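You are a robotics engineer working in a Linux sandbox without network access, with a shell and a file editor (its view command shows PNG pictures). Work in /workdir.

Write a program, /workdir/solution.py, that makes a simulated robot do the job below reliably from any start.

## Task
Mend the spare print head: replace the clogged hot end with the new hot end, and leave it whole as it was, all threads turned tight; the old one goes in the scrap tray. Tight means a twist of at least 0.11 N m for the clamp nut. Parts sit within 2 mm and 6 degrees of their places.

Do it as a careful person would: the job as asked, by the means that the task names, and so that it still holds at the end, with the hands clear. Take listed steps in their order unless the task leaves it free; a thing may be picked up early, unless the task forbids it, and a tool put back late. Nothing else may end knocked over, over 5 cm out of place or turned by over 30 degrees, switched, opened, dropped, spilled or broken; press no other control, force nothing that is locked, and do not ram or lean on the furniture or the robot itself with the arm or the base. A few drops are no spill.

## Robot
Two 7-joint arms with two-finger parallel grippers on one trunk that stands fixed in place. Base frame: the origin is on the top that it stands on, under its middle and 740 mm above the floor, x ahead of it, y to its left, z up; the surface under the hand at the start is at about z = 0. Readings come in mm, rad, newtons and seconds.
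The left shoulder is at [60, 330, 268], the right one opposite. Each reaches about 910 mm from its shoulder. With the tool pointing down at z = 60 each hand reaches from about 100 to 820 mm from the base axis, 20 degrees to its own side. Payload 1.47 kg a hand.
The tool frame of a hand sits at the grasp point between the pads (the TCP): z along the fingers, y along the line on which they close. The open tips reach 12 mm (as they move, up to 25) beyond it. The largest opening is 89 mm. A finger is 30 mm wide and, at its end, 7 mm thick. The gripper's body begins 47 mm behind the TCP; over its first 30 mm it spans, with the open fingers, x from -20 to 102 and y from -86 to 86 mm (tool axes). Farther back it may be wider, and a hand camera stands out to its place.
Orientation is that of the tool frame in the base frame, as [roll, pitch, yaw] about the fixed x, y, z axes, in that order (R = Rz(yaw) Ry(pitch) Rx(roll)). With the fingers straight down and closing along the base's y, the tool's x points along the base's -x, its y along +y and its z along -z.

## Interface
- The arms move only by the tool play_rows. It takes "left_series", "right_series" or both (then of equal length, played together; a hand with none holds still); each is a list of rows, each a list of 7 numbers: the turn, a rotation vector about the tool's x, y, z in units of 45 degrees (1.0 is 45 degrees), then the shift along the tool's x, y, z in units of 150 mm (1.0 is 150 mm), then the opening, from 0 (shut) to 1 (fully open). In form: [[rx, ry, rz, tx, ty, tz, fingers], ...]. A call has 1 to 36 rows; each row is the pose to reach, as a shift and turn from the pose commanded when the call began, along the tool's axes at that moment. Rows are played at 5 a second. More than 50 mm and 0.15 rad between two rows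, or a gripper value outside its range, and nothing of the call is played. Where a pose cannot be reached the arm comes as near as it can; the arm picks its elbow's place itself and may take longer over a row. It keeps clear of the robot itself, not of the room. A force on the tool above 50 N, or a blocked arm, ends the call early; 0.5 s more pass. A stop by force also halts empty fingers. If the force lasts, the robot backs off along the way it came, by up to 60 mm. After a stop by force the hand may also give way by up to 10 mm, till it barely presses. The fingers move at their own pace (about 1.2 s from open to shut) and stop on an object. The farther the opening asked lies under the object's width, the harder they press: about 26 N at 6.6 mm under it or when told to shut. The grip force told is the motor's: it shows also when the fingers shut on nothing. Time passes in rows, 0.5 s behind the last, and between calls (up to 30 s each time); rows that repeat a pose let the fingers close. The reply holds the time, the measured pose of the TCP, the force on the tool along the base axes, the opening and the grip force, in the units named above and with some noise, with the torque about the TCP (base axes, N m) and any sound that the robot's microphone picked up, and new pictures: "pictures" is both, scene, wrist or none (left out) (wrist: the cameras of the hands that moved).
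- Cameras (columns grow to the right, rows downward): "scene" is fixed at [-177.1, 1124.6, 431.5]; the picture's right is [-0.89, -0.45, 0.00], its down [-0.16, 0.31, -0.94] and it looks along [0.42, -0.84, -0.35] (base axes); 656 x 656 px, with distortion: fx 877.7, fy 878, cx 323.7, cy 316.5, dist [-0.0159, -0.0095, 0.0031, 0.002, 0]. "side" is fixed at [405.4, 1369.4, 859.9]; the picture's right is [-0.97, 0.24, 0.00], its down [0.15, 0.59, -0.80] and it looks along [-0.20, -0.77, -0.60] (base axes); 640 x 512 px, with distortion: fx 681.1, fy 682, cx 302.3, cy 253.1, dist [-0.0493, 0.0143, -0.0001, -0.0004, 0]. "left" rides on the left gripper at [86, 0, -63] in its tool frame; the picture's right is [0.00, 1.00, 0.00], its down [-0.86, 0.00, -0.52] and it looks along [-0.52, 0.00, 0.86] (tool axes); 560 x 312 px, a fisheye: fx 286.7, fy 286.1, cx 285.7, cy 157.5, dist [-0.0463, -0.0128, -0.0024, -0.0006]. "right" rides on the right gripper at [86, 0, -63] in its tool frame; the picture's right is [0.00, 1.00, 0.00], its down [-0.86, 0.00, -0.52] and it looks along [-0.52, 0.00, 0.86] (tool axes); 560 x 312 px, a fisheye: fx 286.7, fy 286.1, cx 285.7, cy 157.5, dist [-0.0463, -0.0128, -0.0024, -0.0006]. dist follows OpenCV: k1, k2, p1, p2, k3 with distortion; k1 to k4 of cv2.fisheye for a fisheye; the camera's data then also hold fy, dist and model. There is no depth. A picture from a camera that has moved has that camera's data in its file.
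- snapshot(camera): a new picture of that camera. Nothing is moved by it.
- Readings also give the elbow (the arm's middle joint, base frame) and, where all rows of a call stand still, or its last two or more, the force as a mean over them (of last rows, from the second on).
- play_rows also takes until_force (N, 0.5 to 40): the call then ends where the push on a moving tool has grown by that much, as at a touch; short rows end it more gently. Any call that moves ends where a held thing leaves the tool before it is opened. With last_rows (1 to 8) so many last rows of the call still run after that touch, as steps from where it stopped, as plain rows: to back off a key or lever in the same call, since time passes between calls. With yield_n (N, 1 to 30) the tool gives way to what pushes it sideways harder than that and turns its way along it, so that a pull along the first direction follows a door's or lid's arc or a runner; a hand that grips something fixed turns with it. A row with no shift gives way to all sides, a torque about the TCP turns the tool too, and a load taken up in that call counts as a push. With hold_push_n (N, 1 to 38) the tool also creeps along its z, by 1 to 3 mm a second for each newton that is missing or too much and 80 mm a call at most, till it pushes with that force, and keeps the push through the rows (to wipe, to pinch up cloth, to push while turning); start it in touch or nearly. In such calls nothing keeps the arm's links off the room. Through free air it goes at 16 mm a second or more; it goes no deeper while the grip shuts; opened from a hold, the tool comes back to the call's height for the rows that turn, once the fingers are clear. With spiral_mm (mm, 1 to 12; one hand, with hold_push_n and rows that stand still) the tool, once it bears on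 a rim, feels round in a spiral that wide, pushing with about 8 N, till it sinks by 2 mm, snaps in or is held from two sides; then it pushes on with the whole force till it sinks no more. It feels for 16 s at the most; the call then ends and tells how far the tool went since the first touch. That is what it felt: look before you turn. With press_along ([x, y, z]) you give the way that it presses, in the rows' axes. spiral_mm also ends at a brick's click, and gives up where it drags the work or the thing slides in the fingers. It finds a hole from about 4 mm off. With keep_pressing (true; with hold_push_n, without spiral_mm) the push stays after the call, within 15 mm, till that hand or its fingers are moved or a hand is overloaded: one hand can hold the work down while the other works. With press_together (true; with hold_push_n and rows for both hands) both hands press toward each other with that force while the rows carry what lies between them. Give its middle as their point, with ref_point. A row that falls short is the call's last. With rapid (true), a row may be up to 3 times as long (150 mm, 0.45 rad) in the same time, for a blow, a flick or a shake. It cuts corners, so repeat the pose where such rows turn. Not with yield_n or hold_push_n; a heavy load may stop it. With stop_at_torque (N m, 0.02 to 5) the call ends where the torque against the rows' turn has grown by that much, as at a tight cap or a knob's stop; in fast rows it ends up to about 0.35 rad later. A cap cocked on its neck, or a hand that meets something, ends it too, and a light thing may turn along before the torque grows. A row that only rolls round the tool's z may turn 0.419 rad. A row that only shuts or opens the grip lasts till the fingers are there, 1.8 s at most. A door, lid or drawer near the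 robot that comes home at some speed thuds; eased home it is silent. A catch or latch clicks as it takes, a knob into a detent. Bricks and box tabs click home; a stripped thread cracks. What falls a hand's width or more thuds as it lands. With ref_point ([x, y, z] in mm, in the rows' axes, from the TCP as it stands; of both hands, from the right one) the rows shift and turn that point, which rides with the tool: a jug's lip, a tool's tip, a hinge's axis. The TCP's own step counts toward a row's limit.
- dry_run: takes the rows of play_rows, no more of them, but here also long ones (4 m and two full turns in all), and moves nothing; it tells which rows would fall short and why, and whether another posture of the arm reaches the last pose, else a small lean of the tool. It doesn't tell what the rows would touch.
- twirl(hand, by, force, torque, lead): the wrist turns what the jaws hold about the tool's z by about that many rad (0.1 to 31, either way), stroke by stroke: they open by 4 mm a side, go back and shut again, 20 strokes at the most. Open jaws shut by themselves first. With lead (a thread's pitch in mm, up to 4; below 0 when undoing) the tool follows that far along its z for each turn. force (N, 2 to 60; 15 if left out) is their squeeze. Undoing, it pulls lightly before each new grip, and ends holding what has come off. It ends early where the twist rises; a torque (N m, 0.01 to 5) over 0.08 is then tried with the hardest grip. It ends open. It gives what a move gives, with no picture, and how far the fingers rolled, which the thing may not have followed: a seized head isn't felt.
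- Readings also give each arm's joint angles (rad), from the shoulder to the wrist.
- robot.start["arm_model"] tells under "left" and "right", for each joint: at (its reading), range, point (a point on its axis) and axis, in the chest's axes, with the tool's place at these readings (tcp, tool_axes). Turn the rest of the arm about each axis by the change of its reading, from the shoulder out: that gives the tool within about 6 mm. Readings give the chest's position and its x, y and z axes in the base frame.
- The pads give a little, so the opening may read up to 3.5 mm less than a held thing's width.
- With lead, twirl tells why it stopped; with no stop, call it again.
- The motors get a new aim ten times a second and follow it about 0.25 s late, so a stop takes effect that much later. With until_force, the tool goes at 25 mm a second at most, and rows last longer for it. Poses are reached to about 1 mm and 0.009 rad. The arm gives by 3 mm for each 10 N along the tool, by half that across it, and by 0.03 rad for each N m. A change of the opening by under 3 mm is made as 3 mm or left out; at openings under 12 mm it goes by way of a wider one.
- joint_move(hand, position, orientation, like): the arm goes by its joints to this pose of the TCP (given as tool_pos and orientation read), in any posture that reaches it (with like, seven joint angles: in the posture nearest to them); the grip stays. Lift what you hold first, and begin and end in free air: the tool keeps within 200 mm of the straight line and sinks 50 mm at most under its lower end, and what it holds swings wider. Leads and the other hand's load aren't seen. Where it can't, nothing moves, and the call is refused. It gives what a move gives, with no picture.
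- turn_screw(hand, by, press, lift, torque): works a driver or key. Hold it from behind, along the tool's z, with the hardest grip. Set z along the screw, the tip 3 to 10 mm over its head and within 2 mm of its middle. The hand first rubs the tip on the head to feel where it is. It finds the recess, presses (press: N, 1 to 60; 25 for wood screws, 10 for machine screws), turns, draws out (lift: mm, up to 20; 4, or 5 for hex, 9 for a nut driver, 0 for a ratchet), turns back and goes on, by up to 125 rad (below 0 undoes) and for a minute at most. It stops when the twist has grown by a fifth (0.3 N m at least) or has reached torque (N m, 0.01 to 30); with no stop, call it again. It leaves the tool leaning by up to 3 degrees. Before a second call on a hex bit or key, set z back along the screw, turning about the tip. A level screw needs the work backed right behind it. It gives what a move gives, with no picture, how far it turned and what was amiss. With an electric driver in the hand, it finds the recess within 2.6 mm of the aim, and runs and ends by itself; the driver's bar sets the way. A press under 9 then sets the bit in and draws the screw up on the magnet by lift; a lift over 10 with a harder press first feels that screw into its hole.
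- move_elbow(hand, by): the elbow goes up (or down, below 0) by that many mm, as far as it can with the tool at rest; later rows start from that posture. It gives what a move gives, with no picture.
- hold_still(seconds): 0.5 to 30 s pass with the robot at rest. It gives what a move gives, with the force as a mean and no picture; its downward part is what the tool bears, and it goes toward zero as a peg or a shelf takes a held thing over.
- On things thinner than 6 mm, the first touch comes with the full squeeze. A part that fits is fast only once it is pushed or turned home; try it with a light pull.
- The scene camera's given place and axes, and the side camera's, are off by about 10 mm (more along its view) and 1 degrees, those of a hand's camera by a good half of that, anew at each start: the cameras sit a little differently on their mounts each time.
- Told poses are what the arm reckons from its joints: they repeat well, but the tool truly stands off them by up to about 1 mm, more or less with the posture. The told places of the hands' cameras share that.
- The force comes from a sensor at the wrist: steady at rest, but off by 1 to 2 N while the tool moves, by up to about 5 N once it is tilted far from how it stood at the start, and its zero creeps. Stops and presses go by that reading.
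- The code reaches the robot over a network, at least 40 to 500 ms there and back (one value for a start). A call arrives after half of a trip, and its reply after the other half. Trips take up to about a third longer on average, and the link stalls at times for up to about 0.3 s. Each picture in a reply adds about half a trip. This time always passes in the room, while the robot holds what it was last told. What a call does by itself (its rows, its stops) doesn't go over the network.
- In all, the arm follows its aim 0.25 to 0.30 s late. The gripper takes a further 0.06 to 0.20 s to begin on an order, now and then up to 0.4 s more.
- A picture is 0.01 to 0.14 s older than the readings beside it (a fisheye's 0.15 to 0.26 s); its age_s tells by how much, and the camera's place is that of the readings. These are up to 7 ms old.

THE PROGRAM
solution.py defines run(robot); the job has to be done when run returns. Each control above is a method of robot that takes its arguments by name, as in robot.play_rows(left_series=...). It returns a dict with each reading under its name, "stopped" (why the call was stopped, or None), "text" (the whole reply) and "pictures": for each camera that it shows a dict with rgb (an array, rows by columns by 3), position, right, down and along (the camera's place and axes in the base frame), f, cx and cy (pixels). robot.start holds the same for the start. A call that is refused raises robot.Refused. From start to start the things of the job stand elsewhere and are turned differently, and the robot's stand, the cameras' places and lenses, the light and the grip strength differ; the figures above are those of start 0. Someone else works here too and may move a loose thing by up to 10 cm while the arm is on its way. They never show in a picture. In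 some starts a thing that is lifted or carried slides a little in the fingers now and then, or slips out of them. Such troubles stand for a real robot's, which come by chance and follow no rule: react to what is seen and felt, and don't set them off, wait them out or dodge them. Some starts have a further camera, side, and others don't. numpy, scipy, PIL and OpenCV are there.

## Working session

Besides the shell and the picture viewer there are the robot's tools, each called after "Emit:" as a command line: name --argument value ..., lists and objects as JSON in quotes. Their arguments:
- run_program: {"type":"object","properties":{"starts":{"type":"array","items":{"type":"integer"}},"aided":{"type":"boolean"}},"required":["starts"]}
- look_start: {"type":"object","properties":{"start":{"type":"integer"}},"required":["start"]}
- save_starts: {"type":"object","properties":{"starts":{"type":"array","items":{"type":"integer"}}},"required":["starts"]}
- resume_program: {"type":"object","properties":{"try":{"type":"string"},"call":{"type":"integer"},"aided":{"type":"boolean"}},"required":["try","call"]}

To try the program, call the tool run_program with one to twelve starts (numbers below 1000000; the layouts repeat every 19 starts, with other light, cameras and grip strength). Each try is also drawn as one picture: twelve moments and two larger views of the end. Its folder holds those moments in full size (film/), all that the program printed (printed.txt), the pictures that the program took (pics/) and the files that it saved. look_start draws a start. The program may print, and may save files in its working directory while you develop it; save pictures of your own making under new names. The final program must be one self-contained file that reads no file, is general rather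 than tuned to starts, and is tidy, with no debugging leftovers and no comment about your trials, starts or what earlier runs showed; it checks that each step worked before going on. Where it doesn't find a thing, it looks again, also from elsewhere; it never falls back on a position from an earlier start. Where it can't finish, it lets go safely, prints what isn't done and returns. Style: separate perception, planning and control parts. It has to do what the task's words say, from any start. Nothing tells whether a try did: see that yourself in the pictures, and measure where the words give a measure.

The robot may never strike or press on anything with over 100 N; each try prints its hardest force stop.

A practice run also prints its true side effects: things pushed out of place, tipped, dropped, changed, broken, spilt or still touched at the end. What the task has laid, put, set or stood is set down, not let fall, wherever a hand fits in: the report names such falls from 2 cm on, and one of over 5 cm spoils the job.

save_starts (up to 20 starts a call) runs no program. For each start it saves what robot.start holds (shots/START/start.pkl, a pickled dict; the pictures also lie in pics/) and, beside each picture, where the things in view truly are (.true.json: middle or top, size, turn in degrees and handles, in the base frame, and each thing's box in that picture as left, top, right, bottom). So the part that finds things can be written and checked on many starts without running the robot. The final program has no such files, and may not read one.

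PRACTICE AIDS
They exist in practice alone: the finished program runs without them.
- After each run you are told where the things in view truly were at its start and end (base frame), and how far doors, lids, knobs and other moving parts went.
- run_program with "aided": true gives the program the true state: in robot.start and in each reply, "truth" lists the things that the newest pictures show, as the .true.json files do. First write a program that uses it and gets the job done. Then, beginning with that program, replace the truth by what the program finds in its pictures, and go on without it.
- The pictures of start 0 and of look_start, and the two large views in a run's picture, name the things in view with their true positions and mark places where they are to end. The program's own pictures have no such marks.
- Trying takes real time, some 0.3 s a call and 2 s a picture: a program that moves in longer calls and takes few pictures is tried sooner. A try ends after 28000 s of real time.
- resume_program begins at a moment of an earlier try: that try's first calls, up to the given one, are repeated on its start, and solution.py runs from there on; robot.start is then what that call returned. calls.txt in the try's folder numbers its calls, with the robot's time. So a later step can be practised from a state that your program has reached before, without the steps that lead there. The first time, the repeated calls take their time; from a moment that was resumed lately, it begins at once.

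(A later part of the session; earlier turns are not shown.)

```bash
cd /workdir; cat dev/show.py dev/lib.py dev/hook.py; ls runs/039_start1009 | head -30; ls runs/039_start1009/pics | head; python3 dev/sum.py 039 | cut -c1-220 | head -80
```

```text
exec(open('/workdir/dev/lib.py').read())
def load_run(d):
    D=pickle.load(open(f'/workdir/runs/{d}/pics.pkl' if '_' in d else glob.glob(f'/workdir/runs/{d}*/pics.pkl')[0],'rb')); st=D['start']; P=[]
    for l in D['pics']:
        cam=Camera(st['pictures'][l['side']],tool_of(st,l['side'])) if not P or P[-1].l['side']!=l['side'] else __import__('copy').copy(P[-1].camera)
        cam.calibrated=not np.allclose(l['mount'],Camera(st['pictures'][l['side']],tool_of(st,l['side'])).mount) if not P or P[-1].l['side']!=l['side'] or not np.allclose(l['mount'],cam.mount) else cam.calibrated
        cam.mount=l['mount']; p=Picture(cam,cv2.imdecode(l['jpg'],1),l['tool'],l['width']); p.l=l; P.append(p)
    return P,D
if __name__=='__main__' and sys.argv[0].endswith('show.py'):
    P,D=load_run(sys.argv[1]); ims=[]
    for k in sys.argv[2:]:
        im=bgr(P[int(k)]).copy(); cv2.putText(im,k,(5,20),0,.6,(0,255,255),2); ims.append(im)
    sheet(ims,min(3,len(ims)))
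import sys, pickle, time, glob, json, os
_src='/workdir/src/'
for _f in sorted(glob.glob(_src+'[a-e]*.py')): exec(compile(open(_f).read(),_f,'exec'))
np.set_printoptions(precision=2,suppress=True,linewidth=200)
def tool_of(r,s): return pose(r[s+'_tool_pos'],Rotation.from_euler('xyz',r[s+'_orientation']).as_matrix())
def start_pics(st):
    out=[]
    for s in ('left','right'):
        T=tool_of(st,s); out.append(Picture(Camera(st['pictures'][s],T),st['pictures'][s]['rgb'],T,88.7))
    return out
def sheet(ims,n,name='a'):
    ims=list(ims)
    while len(ims)%n: ims.append(ims[0]*0)
    cv2.imwrite(f'/workdir/v/{name}.png',np.vstack([np.hstack(ims[k:k+n]) for k in range(0,len(ims),n)]))
def bgr(p,g=0.8): return (255*(np.clip(p.rgb if hasattr(p,'rgb') else p,0,255)[:,:,::-1]/255.)**g).astype(np.uint8)
def load_survey(f):
    D=pickle.load(open(f,'rb')); st=D['start']
    class Rb: start=st
    arms={s:Arm(Rb,s) for s in ('left','right')}
    b=BenchMap(np.vstack([MAST]+[a.spheres() for a in arms.values()]))
    truth={}
    for l in D['log']:
        b.add(Picture(arms[l['side']].camera,l['rgb'],l['tool'],l['width']))
        for t in l['truth'] or []: truth[(t['name'],tuple(t.get('centre',t.get('top'))))]=t
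    return b,arms,list(truth.values()),D
def mapim(b):
    eq=b.outline(); ins=(b.cells[...,:2]@eq[:,:2].T+eq[:,2]).max(-1)<0
    im=np.zeros(b.bare.shape+(3,),np.uint8); im[ins]=70; im[b.bare]=(0,130,0); return im
def mappx(b,p): return (int((p[1]-b.CORNER[1])/b.CELL),int((p[0]-b.CORNER[0])/b.CELL))
def overlay(model,p,T,im,f,off,col=(0,255,0)):
    C=inv(p.eye)@T; sh=model.visible_edges(inv(C)[:3,3])
    sh=sh[~fingers(round(p.opening),0).hides(p.camera.mount[:3,3],apply(inv(p.tool)@T,model.edges[sh,0]))]
    for u in p.pixels(apply(T,model.edges[sh,0])):
        x,y=((u-off+.5)*f-.5).round().astype(int)
        if 0<=x<im.shape[1]-1 and 0<=y<im.shape[0]-1: im[y:y+2,x:x+2]=col
def crop(p,P,size=160,f=3):
    u=p.pixels(np.array(P,float)); off=np.clip((u-size/2).round().astype(int),0,np.array([560,312])-size)
    return cv2.resize(bgr(p,.7)[off[1]:off[1]+size,off[0]:off[0]+size],None,fx=f,fy=f,interpolation=cv2.INTER_CUBIC),off
def old_logs():
    st=pickle.load(open('/workdir/shots/9/start.pkl','rb')); cam=Camera(st['pictures']['right'],tool_of(st,'right'))
    return cam,{k:[Picture(cam,l['pic']['rgb'],l['T'],l['width']) for l in pickle.load(open(f'/workdir/runs/00{k}_start9/log_right.pkl','rb'))] for k in (2,5,6,7,8)}


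# ---------------- development instrumentation ----------------
import pickle as _pk, time as _tm, traceback as _tb, sys as _sys
_LOG = []; _PICS = []; _S = {}
def _r(x, n=1):
    if isinstance(x, np.ndarray) and x.shape == (4, 4):
        return '(%.2f %.2f %.2f | %.1f %.1f %.1f)' % (*x[:3, 3], *np.degrees(Rotation.from_matrix(x[:3, :3]).as_euler('xyz')))
    if isinstance(x, np.ndarray) and x.shape == (6,): return str(np.round(x * [1, 1, 1, 57.3, 57.3, 57.3], 2).tolist())
    if isinstance(x, np.ndarray): return str(np.round(x, n).tolist()) if x.size < 10 else '..'
    if isinstance(x, Thing): return x.name.split()[0] + '_' + x.name.split()[-1]
    if isinstance(x, (float, np.floating)): return '%.2f' % x
    if isinstance(x, (list, tuple)): return '[' + ','.join(_r(v) for v in x) + ']' if len(x) < 4 else '[%d]' % len(x)
    if isinstance(x, Sighting): return 'S'
    if isinstance(x, Picture): return 'pic%d' % getattr(x, 'no', -1)
    if isinstance(x, (str, bool, int, np.bool_, np.integer, type(None))): return str(x)[:160]
    return ''
def _log(s): _LOG.append('%s%s' % (' ' * _S.get('d', 0), s))
def _wrap(cls, name, after=None):
    f = getattr(cls, name)
    def g(self, *a, **k):
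        i = len(_LOG); _log('%s %s' % (name, ' '.join(_r(v) for v in a))); _S['d'] = _S.get('d', 0) + 1
        try:
            out = f(self, *a, **k)
            _LOG[i] += ' -> %s %s' % (_r(out), after(self, *a) if after else '')
            return out
        except BaseException as e:
            _LOG[i] += ' !! %r' % e; raise
        finally: _S['d'] -= 1
    setattr(cls, name, g)
for _n in [n for n in vars(Job) if callable(vars(Job)[n]) and not n.startswith('_') and n not in ('steps', 'rise', 'picture', 'can_travel', 'sight_load', 'look_round', 'effort')]:
    _wrap(Job, _n, {'travel': lambda j, *a: 'q ' + _r(j.arm.q, 2), 'calibrate': lambda j, *a: _r(j.arm.tool * 0 + j.arm.camera.mount),
                    'survey': lambda j: _r(j.scene.leaflets)}.get(_n))
_wrap(Thing, 'spot', lambda t, *a: _r(t.at) + ' sup %.2f' % _S.get('sup', -1))
_wrap(Part, 'study', lambda t, *a: _r(t.at) + ' up %d seat %d score %.2f' % (t.upright, t.seated, _S.get('score', -1)))
_lk = likeliest
def likeliest(m):
    b = _lk(m); _S['score'] = b[0]; return b
__import__('warnings').simplefilter('ignore')
_wrap(Part, 'measure_held', lambda t, *a: _r(untwist(t.grip @ t.held)) + ' sup %.2f' % _S.get('sup', -1))
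_si = Sighting.__init__
def _si2(self, *a, **k): _si(self, *a, **k); _S['sup'] = self.support
Sighting.__init__ = _si2
_pic = Arm.picture
def _pic2(self):
    p = _pic(self); p.no = len(_PICS); job = _S['job']
    _PICS.append(dict(side=self.side, tool=p.tool, width=p.opening, jpg=cv2.imencode('.png', p.rgb.astype(np.uint8))[1], truth=_S.get('truth'), mount=self.camera.mount.copy(),
                      at={t.name: t.at for t in [job.scene.head, job.scene.tray, *job.scene.parts]}, held=self.load.held if self.load else None, call=_S['n']))
    return p
Arm.picture = _pic2
class _Spy:
    def __init__(self, robot): self._r = robot; self.start = robot.start; self.Refused = robot.Refused; _S['n'] = 0
    def __getattr__(self, name):
        def g(**k):
            _S['n'] += 1
            try: r = getattr(self._r, name)(**k)
            except self._r.Refused as e: _log('#%d %s REFUSED %s' % (_S['n'], name, e)); raise
            if 'truth' in r: _S['truth'] = r['truth']
            if name in ('play_rows', 'joint_move'):
                s = k.get('hand') or ('left' if 'left_series' in k else 'right')
                known = ('time', 'left_', 'right_', 'chest')
                extra = [l.replace('the force on the tool changed by as much as was asked', 'force').split('; the commanded')[0] for l in r['text'].split('\n') if not l.startswith(known) and 'joints allow' not in l]
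                if name == 'play_rows' or r['stopped'] or extra:
                    _log('#%d t%.0f %s %s%s yaw %.0f w %.1f F %s Mz %.2f q %s %s' % (_S['n'], r['time'], name[0] + str(len(k.get(s + '_series', ''))), {a[:5]: b for a, b in k.items() if a in ('until_force', 'stop_at_torque')} or '',
                         r[s + '_tool_pos'], np.degrees(r[s + '_orientation'][2]), r[s + '_grip_width'], r[s + '_wrist_force'], r[s + '_moment'][2], _r(np.array(r[s + '_joint angles']), 1), ' '.join(extra)[:300]))
            return r
        return g
_ji = Job.__init__
def _ji2(self, robot): _ji(self, robot); _S['job'] = self
Job.__init__ = _ji2
_run = run
def run(robot):
    t = _tm.time(); c = _tm.process_time()
    try: _run(_Spy(robot))
    except BaseException: _LOG.append(_tb.format_exc()); print(_LOG[-1][-600:])
    finally:
        open('log.txt', 'w').write('\n'.join(_LOG) + '\n')
        _pk.dump(dict(start=dict(robot.start), pics=_PICS, leaflets=_S['job'].scene.leaflets), open('pics.pkl', 'wb'))
        print('calls %d pics %d real %.0f cpu %.0f MB %d' % (_S['n'], len(_PICS), _tm.time() - t, _tm.process_time() - c, __import__('resource').getrusage(0).ru_maxrss // 1024))

_note = Arm.note
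def _note2(self, reading, target):
    try: return _note(self, reading, target)
    finally:
        if _LOG and _LOG[-1].lstrip().startswith('#%d ' % _S['n']) and 'hold' not in _LOG[-1]:
            _LOG[-1] += ' err %s' % _r((self.tool - target)[:3, 3])
Arm.note = _note2
calls.txt
film
film.png
log.txt
pics
pics.pkl
printed.txt
solution.py
000_left.json
000_left.png
000_right.json
000_right.png
000_scene.json
000_scene.png
000_side.json
000_side.png
016_right.json
016_right.png
1009 low2 uinf u4.91 19:change_hands  135:turn_nut!Cramped("stopped in row 3 (right hand): the  256:travel!Slipped('the clogged hot end slipped out of  269:search clogged_end
1028 low7 uinf u4.98 18:change_hands  133:turn_nut!Cramped("stopped in row 15 (right hand): the 185:turn_nut!Cramped("stopped in row 8 (right hand): the  318:set_down(clogged_end)F i[[0.05,0.02,0.21,-0.0,0.08,-0.19],pic3
```

```bash
cd /workdir; grep -n "search" runs/039_start1009/log.txt | head; awk '/search clogged/{f=1} f' runs/039_start1009/log.txt | grep -v "^ *#" | cut -c1-200 | head -90
```

```text
269: search clogged_end !! Trouble('the clogged hot end is not to be found')
 search clogged_end !! Trouble('the clogged hot end is not to be found')
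  travel [24] -> 1 q [2.38, 0.13, -2.18, 2.14, 0.24, 0.84, -0.45]
  confirm clogged_end [(168.54 -66.28 10.80 | 0.0 0.0 150.0),(281.77 173.34 10.80 | 0.0 0.0 162.1),(12.67 -20.49 10.80 | 0.0 0.0 -35.7)] -> False 
   study clogged_end -> False 
    travel [36] -> 4 q [1.29, -0.37, -0.12, 2.75, -0.06, 0.76, -0.87]
    travel [36] !! OutOfReach('no clear posture for the arm')
    travel [36] -> 18 q [1.72, -0.61, -0.42, 2.58, 0.01, 1.17, -1.77]
    travel [36] !! OutOfReach('no clear posture for the arm')
    travel [36] -> 1 q [1.57, -0.55, -0.5, 2.56, -0.29, 1.1, 0.75]
    study [pic27,pic28,pic29] (112.92 -141.40 0.00 | 0.0 -0.0 45.1) [[,(112.92 -141.40 0.00 | 0.0 -0.0 45.1)]]  -> False (168.54 -66.28 10.80 | 0.0 0.0 150.0) up 0 seat 0 score 0.27
   study clogged_end -> False 
    travel [36] !! OutOfReach('no clear posture for the arm')
    travel [36] !! OutOfReach('no clear posture for the arm')
    travel [36] !! OutOfReach('no clear posture for the arm')
    travel [36] !! OutOfReach('no clear posture for the arm')
    travel [36] !! OutOfReach('no clear posture for the arm')
    travel [36] !! OutOfReach('no clear posture for the arm')
   study clogged_end -> False 
    travel [36] -> 10 q [1.61, -0.48, -0.08, 2.83, -0.06, 0.79, 2.62]
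    travel [36] !! OutOfReach('no clear posture for the arm')
    travel [36] -> 0 q [1.7, -0.51, -0.14, 2.58, -0.08, 1.06, 1.61]
    travel [36] !! OutOfReach('no clear posture for the arm')
    travel [36] -> 15 q [2.24, -1.01, -0.53, 2.81, -0.6, 1.09, 0.55]
    study [pic30,pic31,pic32] (112.92 -141.40 0.00 | 0.0 -0.0 45.1) [[,(112.92 -141.40 0.00 | 0.0 -0.0 45.1)]]  -> False (12.67 -20.49 10.80 | 0.0 0.0 -35.7) up 0 seat 0 score 0.19
  travel [24] -> 10 q [1.94, -1.6, -0.82, 2.42, -1.18, 2.24, 2.31]
  confirm clogged_end [(198.54 -107.42 10.80 | 0.0 0.0 -20.7),(144.34 -590.09 10.80 | 0.0 0.0 -32.9),(-23.46 -264.20 10.80 | 0.0 0.0 -8.6)] -> False 
   study clogged_end -> False 
    travel [36] -> 11 q [2.23, -1.62, -1.2, 2.67, -1.26, 1.79, 2.31]
    travel [36] !! OutOfReach('no clear posture for the arm')
    travel [36] -> 1 q [2.48, -1.36, -1.03, 2.44, -1.02, 1.74, 1.36]
    travel [36] !! OutOfReach('no clear posture for the arm')
    travel [36] -> 4 q [2.43, -1.39, -0.94, 2.58, -0.93, 1.73, -0.12]
    study [pic34,pic35,pic36] (112.92 -141.40 0.00 | 0.0 -0.0 45.1) [[,(112.92 -141.40 0.00 | 0.0 -0.0 45.1)]]  -> False (198.54 -107.42 10.80 | 0.0 0.0 -20.7) up 0 seat 0 score 0.26
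   study clogged_end -> False 
    travel [36] -> 0 q [1.52, 0.45, -2.55, 2.75, 0.35, 0.8, -1.32]
    travel [36] !! OutOfReach('no clear posture for the arm')
    travel [36] -> 2 q [1.56, 1.04, -2.73, 2.81, 0.37, 1.34, -2.5]
    travel [36] !! OutOfReach('no clear posture for the arm')
    travel [36] -> 33 q [1.0, 1.76, -2.22, 2.9, 1.15, 1.43, -0.35]
    study [pic37,pic38,pic39] (112.92 -141.40 0.00 | 0.0 -0.0 45.1) [[,(112.92 -141.40 0.00 | 0.0 -0.0 45.1)]]  -> False (144.34 -590.09 10.80 | 0.0 0.0 -32.9) up 0 seat 0 score 0.09
   study clogged_end -> False 
    travel [36] !! OutOfReach('no clear posture for the arm')
    travel [36] -> 3 q [2.66, -1.62, -0.48, 2.92, -0.49, 1.82, 0.98]
    travel [36] !! OutOfReach('no clear posture for the arm')
    travel [36] -> 6 q [2.68, -1.13, 0.0, 2.89, 0.0, 1.38, -0.46]
    travel [36] !! OutOfReach('no clear posture for the arm')
    travel [36] !! OutOfReach('no clear posture for the arm')
    study [pic40,pic41] (112.92 -141.40 0.00 | 0.0 -0.0 45.1) [[,(112.92 -141.40 0.00 | 0.0 -0.0 45.1)]]  -> False (-23.46 -264.20 10.80 | 0.0 0.0 -8.6) up 0 seat 0 score 0.26
  travel [24] !! OutOfReach('no clear posture for the arm')
  travel [24] -> 14 q [2.33, -1.26, -1.18, 1.41, -1.14, 1.51, -0.3]
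  confirm clogged_end [(170.86 -185.69 10.80 | 0.0 0.0 27.1),(68.14 -159.43 10.80 | 0.0 0.0 135.0),(176.90 -70.24 10.80 | 0.0 0.0 -15.0)] -> False 
   study clogged_end -> False 
    travel [36] -> 3 q [1.95, -1.5, -1.1, 2.88, -1.1, 1.62, 0.14]
    travel [36] !! OutOfReach('no clear posture for the arm')
    travel [36] -> 1 q [2.1, -1.28, -0.86, 2.66, -0.81, 1.61, 1.22]
    travel [36] !! OutOfReach('no clear posture for the arm')
    travel [36] -> 5 q [2.15, -1.57, -0.65, 2.83, -0.68, 1.81, -0.66]
    study [pic43,pic44,pic45] (112.92 -141.40 0.00 | 0.0 -0.0 45.1) [[,(112.92 -141.40 0.00 | 0.0 -0.0 45.1)]]  -> False (170.86 -185.69 10.80 | 0.0 0.0 27.1) up 0 seat 0 score 0.23
   study clogged_end -> False 
    travel [36] -> 19 q [2.35, -1.55, -1.15, 2.86, -0.9, 1.66, -1.56]
    travel [36] !! OutOfReach('no clear posture for the arm')
    travel [36] -> 21 q [2.67, -1.13, -0.7, 2.67, -0.45, 1.68, -2.34]
    travel [36] !! OutOfReach('no clear posture for the arm')
    travel [36] -> 5 q [2.38, -1.19, -0.43, 2.86, -0.4, 1.45, -0.36]
    study [pic46,pic47,pic48] (112.92 -141.40 0.00 | 0.0 -0.0 45.1) [[,(112.92 -141.40 0.00 | 0.0 -0.0 45.1)]]  -> False (68.14 -159.43 10.80 | 0.0 0.0 135.0) up 0 seat 0 score 0.25
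   study clogged_end -> False 
    travel [36] -> 5 q [2.25, -0.99, -1.18, 2.68, -0.97, 1.21, -0.83]
    travel [36] !! OutOfReach('no clear posture for the arm')
    travel [36] -> 7 q [2.34, -1.16, -0.73, 2.72, -0.66, 1.48, -1.61]
    travel [36] !! OutOfReach('no clear posture for the arm')
    travel [36] -> 3 q [2.33, -0.95, -1.0, 2.48, -0.77, 1.38, 0.21]
    study [pic49,pic50,pic51] (112.92 -141.40 0.00 | 0.0 -0.0 45.1) [[,(112.92 -141.40 0.00 | 0.0 -0.0 45.1)]]  -> False (176.90 -70.24 10.80 | 0.0 0.0 -15.0) up 0 seat 0 score 0.29
  travel [24] -> 3 q [1.99, -1.65, -0.99, 1.82, -1.28, 1.99, -0.8]
  confirm clogged_end [(154.39 -193.79 10.80 | 0.0 0.0 -137.9),(198.90 -641.06 10.80 | 0.0 0.0 -32.9),(137.99 -582.52 10.80 | 0.0 0.0 128.6)] -> False 
   study clogged_end -> False 
    travel [36] -> 21 q [2.26, -1.65, -1.07, 2.85, -1.0, 2.01, -2.68]
    travel [36] !! OutOfReach('no clear posture for the arm')
    travel [36] -> 31 q [2.28, -1.44, -1.0, 2.57, -0.51, 1.87, -1.74]
    travel [36] !! OutOfReach('no clear posture for the arm')
    travel [36] -> 4 q [2.24, -1.61, -0.62, 2.85, -0.65, 1.84, -0.03]
    study [pic53,pic54,pic55] (112.92 -141.40 0.00 | 0.0 -0.0 45.1) [[,(112.92 -141.40 0.00 | 0.0 -0.0 45.1)]]  -> False (154.39 -193.79 10.80 | 0.0 0.0 -137.9) up 0 seat 0 score 0.17
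   study clogged_end -> False 
    travel [36] -> 0 q [0.82, 0.45, -1.83, 2.49, 0.58, 0.88, -1.44]
    travel [36] !! OutOfReach('no clear posture for the arm')
    travel [36] -> 2 q [1.22, 0.89, -2.36, 2.62, 0.6, 1.3, -2.6]
    travel [36] !! OutOfReach('no clear posture for the arm')
    travel [36] -> 33 q [1.13, 1.17, -2.12, 2.74, 0.99, 0.9, -0.12]
    study [pic56,pic57,pic58] (112.92 -141.40 0.00 | 0.0 -0.0 45.1) [[,(112.92 -141.40 0.00 | 0.0 -0.0 45.1)]]  -> False (198.90 -641.06 10.80 | 0.0 0.0 -32.9) up 0 seat 0 score 0.10
   study clogged_end -> False 
    travel [36] -> 0 q [1.16, 0.85, -2.22, 2.83, 0.76, 1.06, -1.7]
```

```bash
cd /workdir; python3 dev/show.py 039_start1009 26 42 52
```

```text
(no output)
```

View /workdir/v/a.png

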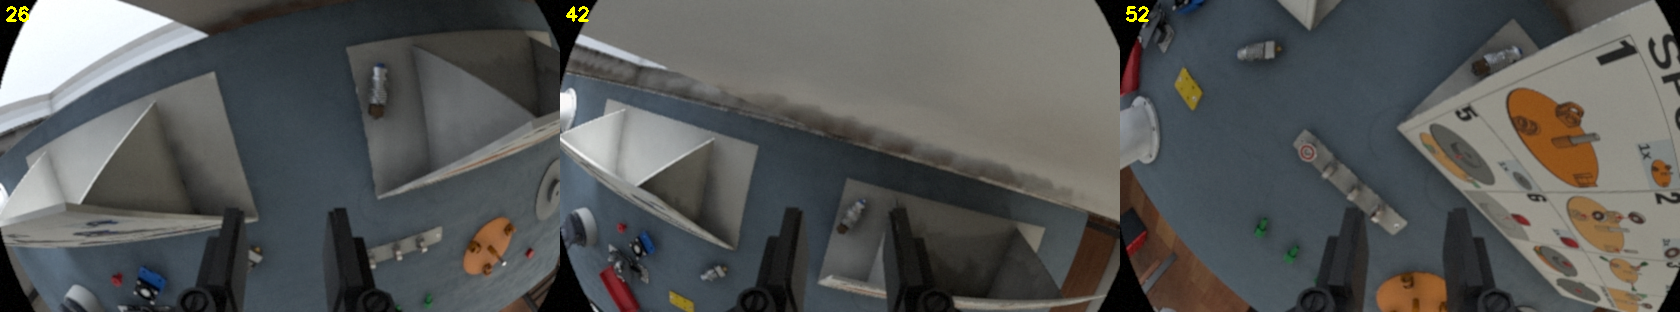

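```bash
cd /workdir; cat src/c0_plan.py
```

```text
# =============================================================================
# PLANNING
# =============================================================================

class Kinematics:
    """One arm: spherical shoulder, elbow, offset wrist."""
    UPPER = np.array([52.5, 0, 293])
    FORE = np.array([-77.5, 0, 342.5])
    WRIST = np.array([-76.0, 0, 247])

    def __init__(self, start, side):
        model = start['arm_model'][side]
        self.shoulder = np.add(start['chest position'], model['point'][0])
        self.mirror = np.sign(model['axis'][0][2])
        self.sign = np.array([self.mirror, 1] * 3 + [self.mirror])
        self.low, self.high = np.array(model['range']).T

    def frames(self, q):
        """The frames of the base, the six links and the tool: (..., 8, 4, 4)."""
        q = np.asarray(q) * self.sign
        R = [np.broadcast_to(np.eye(3), q.shape[:-1] + (3, 3))]
        for i in range(7):
            R.append(R[-1] @ rot(1 if i % 2 else 2, q[..., i]))
        R[7] = R[7] @ rot(2, np.pi)
        shoulder = np.broadcast_to(self.shoulder, q.shape[:-1] + (3,))
        elbow = shoulder + R[3] @ self.UPPER
        wrist = elbow + R[4] @ self.FORE
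        origins = [shoulder] * 4 + [elbow, wrist, wrist, wrist + R[6] @ self.WRIST]
        return pose(np.stack(origins, -2), np.stack(R, -3))

    def tool(self, q):
        return self.frames(q)[..., 7, :, :]

    def solve(self, T, roll):
        """The four postures (..., 4, 7) that reach T with a wrist roll; nan where none does."""
        q7 = np.asarray(roll) * self.mirror
        R6 = T[..., :3, :3] @ rot(2, -np.pi - q7)
        reach = T[..., :3, 3] - R6 @ self.WRIST - self.shoulder
        q7 = np.broadcast_to(q7, reach.shape[:-1])
        a, b = norm(self.UPPER), norm(self.FORE)
        bend = np.arctan2(self.UPPER[0], self.UPPER[2]) - np.arctan2(self.FORE[0], self.FORE[2])
        postures = []
        with np.errstate(invalid='ignore', divide='ignore'):
            q4 = np.arccos(((reach ** 2).sum(-1) - a * a - b * b) / (2 * a * b)) + bend
            reach4 = rotate(rot(1, -q4), self.UPPER) + self.FORE
            reach6 = rotate(transposed(R6), reach)
            swing = np.arcsin(-reach6[..., 1] / reach4[..., 0])
            for q5 in (swing, np.pi - swing):
                reach5 = rotate(rot(2, -q5), reach4)
                q6 = np.arctan2(reach5[..., 0], reach5[..., 2]) - np.arctan2(reach6[..., 0], reach6[..., 2])
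                R3 = R6 @ rot(1, -q6) @ rot(2, -q5) @ rot(1, -q4)
                for s in (1, -1):
                    q1 = np.arctan2(s * R3[..., 1, 2], s * R3[..., 0, 2])
                    q2 = s * np.arccos(np.clip(R3[..., 2, 2], -1, 1))
                    q3 = np.arctan2(s * R3[..., 2, 1], -s * R3[..., 2, 0])
                    postures.append(np.stack([q1, q2, q3, q4, wrap(q5), wrap(q6), q7], -1))
        return np.stack(postures, -2) * self.sign

    def room(self, q):
        """How far postures are from the nearest joint limit."""
        return np.nan_to_num(np.minimum(q - self.low, self.high - q).min(-1), nan=-1.0)

    def postures(self, T):
        q = self.solve(T, np.linspace(-2.9, 2.9, 97)).reshape(-1, 7)
        return q[self.room(q) > 0.06]

    def follow(self, q, T):
        """For each posture the nearest one that reaches T; nan where there is none near."""
        rolls = q[:, 6:] + np.linspace(-0.3, 0.3, 13)
        found = self.solve(T, rolls).reshape(len(q), -1, 7)
        gap = np.where(self.room(found) > 0.04, norm(found - q[:, None], axis=-1), np.inf)
        best = found[np.arange(len(q)), gap.argmin(1)]
        best[gap.min(1) > 0.9] = np.nan
        return best


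def beads(*knots):
    """Spheres (x, y, z, r) strung along a line of knots."""
    knots = np.array(knots, float)
    parts = [knots[:1]]
    for a, b in zip(knots, knots[1:]):
        count = int(np.ceil(norm((b - a)[:3]) / (0.9 * min(a[3], b[3]))))
        parts.append(np.linspace(a, b, count + 1)[1:])
    return np.vstack(parts)


# The right arm's base and links as spheres in their frames; the left arm is its mirror image.
LINKS = (
    np.vstack([beads((0, 0, -250, 50), (0, 0, -110, 48), (0, 0, -30, 52)), [(0, 0, -290, 68), (-75, 0, -228, 30)]]),
    beads((0, -5, 0, 52), (0, 70, 0, 52)),
    beads((0, 70, 45, 52), (0, 70, 95, 52), (0, 0, 95, 48), (0, 0, 215, 43)),
    beads((-0, 0, 240, 42), (20, 22, 275, 42), (52.5, 22, 293, 42), (52.5, -55, 293, 42)),
    beads((0, -58, 0, 42), (-77, -65, 85, 42), (-77, 0, 85, 42), (-77, 0, 175, 42)),
    beads((0, -10, -150, 34), (0, -50, -110, 30), (0, -65, -60, 30), (0, -60, 0, 32)),
    np.vstack([beads((0, 0, 0, 42), (0, -35, 0, 42)), beads((-38, 0, 0, 41), (-76, 0, 0, 40), (-76, 0, 40, 40))]),
)
MAST = np.vstack([beads((0, 0, 15, 55), (0, 0, 55, 40)), beads((0, 0, 100, 24), (-160, 0, 700, 24)), [(-130, 0, 820, 90)]])
BRACKET = (shift(-26, 0, 86), np.array([98, 32, 12]))
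OPEN = 88.7


def tip_reach(opening):
    """How far the finger tips reach beyond the TCP."""
    return np.interp(opening, (0, 20, 30, 44, 60, 75, OPEN), (24.3, 25.3, 24.9, 23.7, 21.3, 17.6, 12.4))


def hand_spheres(opening):
    """The gripper and its camera as spheres in the tool frame."""
    tip, half = tip_reach(opening), opening / 2
    knuckle = np.interp(opening, (0, 20, 44, OPEN), (54, 62, 72, 86)), np.interp(opening, (20, 44, OPEN), (-45, -52, -72))
    side = [(x, half + 3.5, tip - 4.5, 4.5) for x in (-11, 0, 11)]
    side += [(x, half + 2, tip - 1.5, 1.5) for x in (-14, 14)]
    side += [(x, half + 7.5, tip - z, 9) for x in (-7, 7) for z in (20, 35)]
    side += [(0, half + 15, tip - 56, 17), (0, knuckle[0] - 15, knuckle[1], 18), (0, 28, -72, 26), (0, 20, -112, 35)]
    middle = [(0, 0, -70, 25), (0, 0, -145, 44), (0, 0, -175, 50), (-38, 0, -103, 26),
              (93, 0, -83, 22), (72, 0, -100, 14), (52, 0, -114, 14)]
    return np.vstack([side, np.multiply(side, (1, -1, 1, 1)), middle])


class Obstacles:
    """What an arm has to stay clear of: a floor level, the walls, boxes (pose, half sizes) and spheres."""
    OVERHANG = 45       # how far the arms may go beyond the outline of the bench

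    def __init__(self, floor, outline, boxes, spheres):
        self.floor, self.outline, self.boxes = floor, outline, [BRACKET, *boxes]
        self.spheres = np.vstack([MAST, spheres])

    def distance(self, points):
        gap = np.minimum(points[..., 2] - self.floor, self.OVERHANG - beyond(self.outline, points))
        for frame, half in self.boxes:
            outside = abs(apply(inv(frame), points)) - half
            np.minimum(gap, norm(np.maximum(outside, 0), axis=-1) + np.minimum(outside.max(-1), 0), out=gap)
        squares = (points ** 2).sum(-1)[..., None] - 2 * points @ self.spheres[:, :3].T + (self.spheres[:, :3] ** 2).sum(-1)
        return np.minimum(gap, (np.sqrt(abs(squares)) - self.spheres[:, 3]).min(-1))

    def clearance(self, tools, hand):
        """The least gap of a hand's spheres at each of these tool poses."""
        centres = hand[:, :3] @ transposed(tools[..., :3, :3]) + tools[..., None, :3, 3]
        return (self.distance(centres) - hand[:, 3]).min(-1)


def tilt_of(tools):
    """How far tools lean from pointing straight down."""
    return np.arccos(np.clip(-tools[..., 2, 2], -1, 1))


def waypoints(poses):
    """These poses, with more put between them until the steps are short."""
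    dense = [poses[0]]
    for a, b in zip(poses, poses[1:]):
        way = untwist(inv(a) @ b)
        count = int(max(norm(way[:3]) / 55, norm(way[3:]) / 0.27)) + 1
        dense += [a @ twist(way * k / count) for k in range(1, count + 1)]
    return np.array(dense)


class Planner:
    """Clear postures of one arm, and routes between them."""
    MARGIN = 16.0
    SELF_MARGIN = 12.0          # on top of that, since the robot refuses to come close to itself
    EFFORT = np.array([1, 1, 0.7, 1, 0.7, 0.7, 0.4])

    def __init__(self, kinematics):
        self.kin = kinematics
        self.links = [spheres * (1, kinematics.mirror, 1, 1) for spheres in LINKS]
        self.random = np.random.default_rng(0)
        self.shunned = []       # postures that the robot would not take

    def body(self, q, hand):
        """The spheres of each of the eight bodies in the base frame."""
        frames = self.kin.frames(q)
        bodies = []
        for i, spheres in enumerate(self.links + [hand]):
            centres = spheres[:, :3] @ transposed(frames[..., i, :3, :3]) + frames[..., i, None, :3, 3]
            radii = np.broadcast_to(spheres[:, 3:], centres.shape[:-1] + (1,))
            bodies.append(np.concatenate([centres, radii], -1))
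        return bodies

    def self_clearance(self, bodies):
        gap, bodies = np.inf, [*bodies, bodies[2][..., :3, :]]      # the last is the upper arm's bulge at the shoulder
        for near, far in (((0, 1, 2), (5, 6, 7)), ((0, 1, 8), (4,)), ((3, 4), (7,))):
            a = np.concatenate([bodies[i] for i in near], -2)[..., None, :]
            b = np.concatenate([bodies[i] for i in far], -2)[..., None, :, :]
            gap = np.minimum(gap, (norm(a[..., :3] - b[..., :3], axis=-1) - a[..., 3] - b[..., 3]).min((-1, -2)))
        return gap

    def arm_clearance(self, q, hand, obstacles):
        """The least gap of the links to the obstacles, and of the arm and hand to themselves."""
        bodies = self.body(q, hand)
        links = np.concatenate(bodies[3:7], -2)
        gap = np.minimum((obstacles.distance(links[..., :3]) - links[..., 3]).min(-1),
                         self.self_clearance(bodies) - self.SELF_MARGIN)
        for posture in self.shunned:
            gap = np.minimum(gap, 50 * norm((q - posture) * self.EFFORT, axis=-1))
        return gap

    def clearance(self, q, hand, obstacles):
        """The least gap of the whole arm in each of these postures."""
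        return np.concatenate([np.minimum(self.arm_clearance(batch, hand, obstacles), obstacles.clearance(self.kin.tool(batch), hand))
                               for batch in np.array_split(q, len(q) // 200 + 1)])

    def rate(self, q, poses, hand, obstacles):
        """The cost of working through these tool poses from each posture; inf where it can't be done."""
        cost = np.zeros(len(q))
        for T in poses:
            live = np.isfinite(cost)
            if not live.any():
                break
            after = self.kin.follow(q[live], T)
            gap = np.nan_to_num(self.arm_clearance(after, hand, obstacles), nan=-1.0)
            strain = np.maximum(0, 35 - gap) / 8 + 15 * np.maximum(0, 0.3 - self.kin.room(after))
            cost[live] = np.maximum(cost[live], np.where(gap > 10, strain, np.inf))
            q = q.copy()
            q[live] = after
        return cost

    def entries(self, poses, hand, obstacles):
        """The postures at the first pose from which all the poses can be worked through, with their costs."""
        q = self.kin.postures(poses[0])
        cost = self.rate(q, poses, hand, obstacles)
        return q[np.isfinite(cost)], cost[np.isfinite(cost)]

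    def route(self, start, goals, costs, hand, obstacles):
        """Waypoints from start to the cheapest goal in reach, and its index. The tool leans no more than it has to."""
        own = self.clearance(start[None], hand, obstacles)[0]
        costs = costs + np.where(self.clearance(goals, hand, obstacles) > min(own, 4), 0, np.inf)
        distances = norm((goals - start) * self.EFFORT, axis=1)

        def passable(a, b):
            q = np.linspace(a, b, int(abs(b - a).max() / 0.035) + 2)
            tools = self.kin.tool(q)
            if tilt_of(tools).max() > max(tilt, tilt_of(tools[[0, -1]]).max() + 0.1):
                return False
            # Close to either end the route may be as tight as that end is.
            way = np.r_[0, np.cumsum(norm(np.diff(tools[:, :3, 3], axis=0), axis=1))]
            gap = self.clearance(q, hand, obstacles)
            need = np.minimum(np.minimum(gap[0] + way / 10, gap[-1] + (way[-1] - way) / 10) - 1.5, self.MARGIN)
            return (gap >= need).all()

        tilt, direct = 0.6, costs + distances
        for i in np.argsort(direct)[:12]:
            if direct[i] < direct.min() + 1 and passable(start, goals[i]):
                return [goals[i]], i
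        chosen = np.union1d(np.argsort(costs + 0.15 * distances)[:150], np.argsort(direct)[:50])
        chosen = chosen[np.isfinite(costs[chosen])]
        for count, tilt in ((4000, 0.6), (8000, 1.35), (20000, 1.5)) if len(chosen) else ():
            anchors = self.kin.tool(np.vstack([start, goals[chosen]]))[:, :3, 3]
            nodes = np.vstack([start, goals[chosen], self.roadmap(anchors, count, tilt, hand, obstacles)])
            path = self.search(nodes, costs[chosen], passable)
            if path:
                return self.shorten(nodes[path], passable)[1:], chosen[path[-1] - 1]
        raise OutOfReach('no clear way for the arm')

    def roadmap(self, anchors, count, tilt, hand, obstacles):
        """Clear postures with the tool pointing down or leaning by up to tilt, over the anchors and all round."""
        uniform = self.random.uniform
        places = uniform((-150, -450, 130), (550, 450, 600), (count, 3)) + self.kin.shoulder * (0, 1, 0)
        near = count // 4
        places[:near] = anchors[0] + uniform((-60, -60, 0), (60, 60, 220), (near, 3))
        places[near:2 * near] = self.random.choice(anchors[1:], near) + uniform((-60, -60, 0), (60, 60, 220), (near, 3))
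        lean = rot(1, np.maximum(0, uniform(-0.5, tilt - 0.1, count)))
        tools = pose(places, rot(2, uniform(-np.pi, np.pi, count)) @ lean @ rot(2, uniform(-np.pi, np.pi, count))) @ DOWN
        q = self.kin.solve(tools, uniform(-2.9, 2.9, count)).reshape(-1, 7)
        q = self.random.permutation(q[self.kin.room(q) > 0.08])[:count // 2]
        return q[self.clearance(q, hand, obstacles) > self.MARGIN]

    def search(self, nodes, goal_costs, passable):
        """The cheapest way from node 0 to one of the next nodes, checking only the edges that it takes."""
        count = len(nodes)
        lengths, neighbours = cKDTree(nodes * self.EFFORT).query(nodes * self.EFFORT, min(count, 40))
        graph = csr_matrix((lengths.ravel() ** 1.2 + 0.01, neighbours.ravel(), np.arange(count + 1) * lengths.shape[1]))
        graph = graph.maximum(graph.T).tocsr()
        checked = set()
        for _ in range(400):
            distance, before = csgraph.dijkstra(graph, indices=0, return_predecessors=True)
            total = distance[1:len(goal_costs) + 1] + goal_costs
            if not np.isfinite(total.min()):
                break
            path = [1 + total.argmin()]
            while path[0]:
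                path.insert(0, before[path[0]])
            edges = set(zip(path, path[1:]))
            if edges <= checked:
                return path
            for a, b in edges - checked:
                if passable(nodes[a], nodes[b]):
                    checked.add((a, b))
                else:
                    graph[a, b] = graph[b, a] = np.inf
        return None

    @staticmethod
    def shorten(path, passable):
        kept, i = [path[0]], 0
        while i < len(path) - 1:
            i = next(j for j in range(len(path) - 1, i, -1) if j == i + 1 or passable(path[i], path[j]))
            kept.append(path[i])
        return kept
```

```bash
cd /workdir; cat src/d0_arm.py; cat dev/sim.py
```

```text
# =============================================================================
# CONTROL
# =============================================================================

class Arm:
    """Moves one arm and keeps its latest readings."""

    def __init__(self, robot, side):
        self.robot, self.side, self.reading = robot, side, robot.start
        self.kin = Kinematics(robot.start, side)
        self.planner = Planner(self.kin)
        self.camera = Camera(robot.start['pictures'][side], self.tool)
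        self.aim = self.tool                    # the pose last commanded
        self.opening = self.width               # the opening last commanded
        self.load = None                        # the part that the hand holds
        self.bumps = 0                          # how often it has met something on a way that was planned as clear

    def read(self, name):
        return np.array(self.reading[f'{self.side}_{name}'], float)

    @property
    def tool(self):
        return pose(self.read('tool_pos'), Rotation.from_euler('xyz', self.read('orientation')).as_matrix())

    @property
    def q(self):
        return self.read('joint angles')

    @property
    def width(self):
        return float(self.read('grip_width'))

    @property
    def hand(self):
        """The hand as spheres, with its load and with room to let go of it."""
        if self.load:
            return np.vstack([hand_spheres(self.load.hold.opening), self.load.spheres()])
        return hand_spheres(self.width)

    def spheres(self):
        return np.vstack(self.planner.body(self.q, self.hand))

    def note(self, reading, target):
        """Take in the reply to a move. Tells why the move ended early, if it did."""
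        self.reading = reading
        gap = untwist(inv(target) @ self.tool)
        early = reading['stopped'] or ('out of reach' if 'out of reach' in reading['text'] else '')
        if 'blocked' in early:
            self.planner.shunned.append(self.q)
        self.aim = self.tool if early or norm(gap[:3]) > 6 or norm(gap[3:]) > 0.05 else target
        if self.load and self.width < self.load.hold.width - 6:
            raise Slipped(f'the {self.load.name} slipped out of the fingers')
        return early

    def play(self, poses, **options):
        """Go through these poses, one in each row."""
        grip = min(1.0, self.opening / OPEN)
        rows = [untwist(inv(self.aim) @ T) for T in poses]
        series = [[*map(float, row[3:] / (np.pi / 4)), *map(float, row[:3] / 150), grip] for row in rows]
        return self.note(self.robot.play_rows(**{f'{self.side}_series': series}, **options), poses[-1])

    def line(self, target, step=25.0, angle_step=0.14, **options):
        """Move straight to a pose, by steps of this size in each row."""
        start, way = self.aim, untwist(inv(self.aim) @ target)
        count = int(np.clip(np.ceil(max(norm(way[:3]) / step, norm(way[3:]) / angle_step)), 1, 34))
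        early = self.play([start @ twist(way * k / count) for k in range(1, count + 1)] + [target], **options)
        if early and 'until_force' in options and norm(way[:3]) > 1:
            # After a touch the commanded pose lies on the line, as far along as the tool got.
            self.aim = start @ twist(way * ((inv(start) @ self.tool)[:3, 3] @ way[:3] / (way[:3] @ way[:3])))
        return early

    def rub(self, target):
        """Slide slowly to a place, at whatever height keeps a light push downward."""
        way = (target - self.aim)[:3, 3] * (1, 1, 0)
        shares = np.minimum(1, np.arange(1, 27) * 0.25 / (norm(way) + 0.01))
        self.play([pose(way * share) @ self.aim for share in shares[:max(10, (shares < 1).sum() + 1)]], hold_push_n=3)
        self.aim = raised(self.aim, (self.tool - self.aim)[2, 3] - 0.8)

    def roll(self, target):
        """Get onto the axis of a pose that is near, and roll round it quickly to that pose."""
        angle = untwist(inv(target) @ self.aim)[5]
        return self.play([target @ turn(a) for a in np.linspace(angle, 0, int(abs(angle) / 0.4) + 2)] + [target])

    def fingers(self, opening):
        if opening != self.opening:
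            self.opening = opening
            self.play([self.aim] * 2)

    def take(self, part, held, makeshift=False):
        self.load, part.held, part.makeshift, part.seated, part.misses = part, held, makeshift, False, []

    def release(self):
        """Open the fingers; the part is believed to stay where they had it."""
        part, self.load = self.load, None
        if part:
            part.at, part.held = self.tool @ part.held, None
            self.fingers(part.hold.opening)

    def picture(self):
        self.note(self.robot.hold_still(seconds=0.5), self.aim)
        rgb = self.robot.snapshot(camera=self.side)['pictures'][self.side]['rgb']
        return Picture(self.camera, rgb, self.tool, self.width)

    def follow(self, postures):
        """Go through postures by the joints, in steps short enough to keep to the planned way. Tells why not."""
        for goal in postures:
            start = self.q
            for q in np.linspace(start, goal, int(np.ceil(abs(goal - start).max() / 0.5)) + 1)[1:]:
                T = self.kin.tool(q)
                angles = Rotation.from_matrix(T[:3, :3]).as_euler('xyz')
                try:
                    early = self.note(self.robot.joint_move(hand=self.side, position=T[:3, 3].tolist(),
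                                                            orientation=angles.tolist(), like=q.tolist()), T)
                    self.bumps += bool(self.reading['stopped'] or 'leant on' in self.reading['text'])
                except self.robot.Refused as refusal:
                    early = str(refusal)
                if self.bumps > 2:
                    raise Trouble(f'the {self.side} arm keeps meeting things that it has not seen')
                if early or abs(self.q - q).max() > 0.7:
                    self.planner.shunned.append(q)
                    return early or 'it took another posture'
        return None


exec(open('/workdir/dev/lib.py').read())
SC=pickle.load(open('/workdir/dev/scenes.pkl','rb'))
class FArm(Arm):
    def __init__(s,robot,side):
        s._q=np.array(robot.start[side+'_joint angles']); s._w=88.7; s.kin=Kinematics(robot.start,side); super().__init__(robot,side); s.dist=0; s.tilt=0
    tool=property(lambda s:s.kin.tool(s._q)); q=property(lambda s:s._q); width=property(lambda s:s._w)
    def line(s,T,**k):
        for X in waypoints([s.tool,T])[1:]:
            q=s.kin.follow(s._q[None],X)[0]
            if np.isnan(q).any(): EV.append('short'); break
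            s._q=q
        s.aim=s.tool; return ''
    def fingers(s,o): s.opening=o; s._w=o if o else 22
    def follow(s,way):
        for g in way:
            s.dist+=abs(g-s._q).max()
            if s.load and tilt_of(s.kin.tool(np.linspace(s._q,g,20))).max()>.7: EV.append('tilt')
            s._q=g
        s.aim=s.tool
    def picture(s): return None
class FJob(Job):
    def picture(s): return None
    def survey(s):
        for a in s.arms: a.line(raised(a.aim,max(0,370-a.tool[2,3])))
    def sight_load(s): return type('P',(),{'tool':s.arm.tool})
    def home_in(s,part,grip): s.arm.line(part.at@grip); return True
    def sits_well(s,p): return True
    def shut_on(s,part): s.arm.fingers(0); return True
    def lower(s,goal,h,b): s.arm.line(goal); return 0
    def insert(s,part,seat,proud=0): s.arm.line(part.carrier(s.scene.head.at@seat)); return s.scene.head.at
    def inspect(s,part): part.at=s.scene.head.at@part.seat; s.arm.line(raised(s.arm.aim,30)); return np.zeros(6),None
    def confirm(s,t,p): t.at=p[0]; return any(s.can_travel(s.scene.views(t.middle,d)) for d in (230,320)) or EV.append('noview') or True
    def calibrate(s,t):
        if len(list(s.look_round(t,(260,185,185,260))))<4: raise Trouble('cal')
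        s.arm.camera.calibrated=True
    def change_hands(s): EV.append('swap'); super().change_hands()
    def unfitness(s,a): u=super().unfitness(a); EV.append('%.1f'%u); return u
    def unscrew(s):
        n=s.scene.nut; s.arm.fingers(n.hold.opening); g,a=s.reach_over_nut(False); EV.append('%.1f'%a); s.arm.line(n.at@g); s.arm.line(n.at@g@turn(a)); s.arm.take(n,inv(n.grip)); s.rise()
    def fit_nut(s,n):
        g,a=s.reach_over_nut(True); EV.append('%.1f'%a); s.arm.line(s.scene.head.at@NUT_SEAT@g); s.arm.release(); n.seated=True; return True
    def travel(s,o,near=()):
        try: return super().travel(o,near)
        except OutOfReach as e:
            if near or s.arm.load: EV.append('!'+str(e)[9:13]); global LAST; LAST=(s,o,near,s.arm,s.arm.q,s.arm.hand,s.other.spheres()); WHY and why(*LAST)
            raise
Arm=FArm; Thing.spot=lambda *a:True; heater_roll=lambda *a:0; fuse=lambda s,g,*a,**k:g
class Sighting:
    def __init__(s,*a,**k): s.picture=None
Thing.spot=lambda *a:Sighting()
Part.measure_held=lambda *a:True
WHY=False
def why(job,options,near,arm,q,hand,sph):
    sc=job.scene; pl=arm.planner; print('WHY',arm.side,[t.name for t in near],len(options),'other tool',job.other.tool[:3,3])
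    for c,poses in sorted(options,key=lambda o:o[0])[:5]:
        P=waypoints(poses); ob=sc.obstacles(sph,near); free=sc.obstacles(sph)
        cen=hand[:,:3]@transposed(P[:,:3,:3])+P[:,None,:3,3]; g=ob.distance(cen)-hand[:,3]; i,j=np.unravel_index(g.argmin(),g.shape)
        Q=arm.kin.postures(P[0]); Q2=arm.kin.postures(P[-1])
        def best(Q):
            if not len(Q): return None
            b=pl.body(Q,hand); links=np.concatenate(b[3:7],-2); o=(free.distance(links[...,:3])-links[...,3]).min(-1); se=pl.self_clearance(b); k=np.minimum(o,se).argmax(); return len(Q),'obst %.0f self %.0f'%(o[k],se[k]),Q[k].round(1).tolist()
        print(' ',P[-1][:3,3],'yaw %.0f'%np.degrees(yaw_of(P[-1])),'hand gap %.1f'%g.min(),hand[j],cen[i,j],'first %.1f'%free.clearance(P[0],hand),best(Q),best(Q2))
    raise Trouble('why')
def make(n,seed=0):
    S=SC[n]; tr=S['truth']
    class Rb: start=S['start']; Refused=ZeroDivisionError
    job=FJob(Rb); sc=job.scene; sc.bench.bare=S['bare']; sc.outline=S['outline']; rng=np.random.default_rng(seed+100*n)
    LF=[flat(*t['centre'][:2],0,np.radians(t['yaw']+90))@shift(-96.5) for k,t in tr.items() if k[0]=='leaflet']
    if n==7: LF=[flat(-68,149,0,np.pi)]
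    if n==15: LF=[flat(-66,57,0,np.pi)]
    sc.leaflets=LF; sc.bench.leaflets=lambda:LF
    g=lambda nm,z:flat(*tr[nm]['centre'][:2],z,np.radians(tr[nm]['yaw']+90))
    at={sc.head:g('fan shroud',0)@shift(2),sc.new:g('new hot end',11),sc.tray:g('scrap tray',0)@turn(np.pi/2)}
    if seed:
        room=ndimage.distance_transform_edt(S['bare'])*4; pts=sc.bench.cells[room>35]; pts=pts[norm(pts-at[sc.new][:3,3],axis=1)<110]
        if len(pts): at[sc.new]=flat(*rng.choice(pts)[:2],11,rng.uniform(-3.2,3.2))
        for a in job.arms: a.planner.random=rng
    sc.candidates=lambda t,p,a=None:[at[t]]
    return job
def sim(n,seed=0):
    global EV; EV=[]; job=make(n,seed); t0=time.time()
    try:
        for k,(name,step) in enumerate(job.steps()): EV.append('|'); step()
    except Trouble as e: EV.append('FAIL '+str(e))
    print(n,seed,job.arm.side[0],' '.join(EV),'rad %.0f cpu %.0f MB %d'%(sum(a.dist for a in job.arms),time.time()-t0,__import__('resource').getrusage(0).ru_maxrss//1024),flush=True)
    return job
if __name__=='__main__' and sys.argv[0].endswith('sim.py'):
    def f(a): sim(*a)
    seeds=eval(sys.argv[1]); ns=[int(a) for a in sys.argv[2:]] or sorted(SC)
    with multiprocessing.Pool(2) as P: P.map(f,[(n,s) for n in ns for s in seeds],1)
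```

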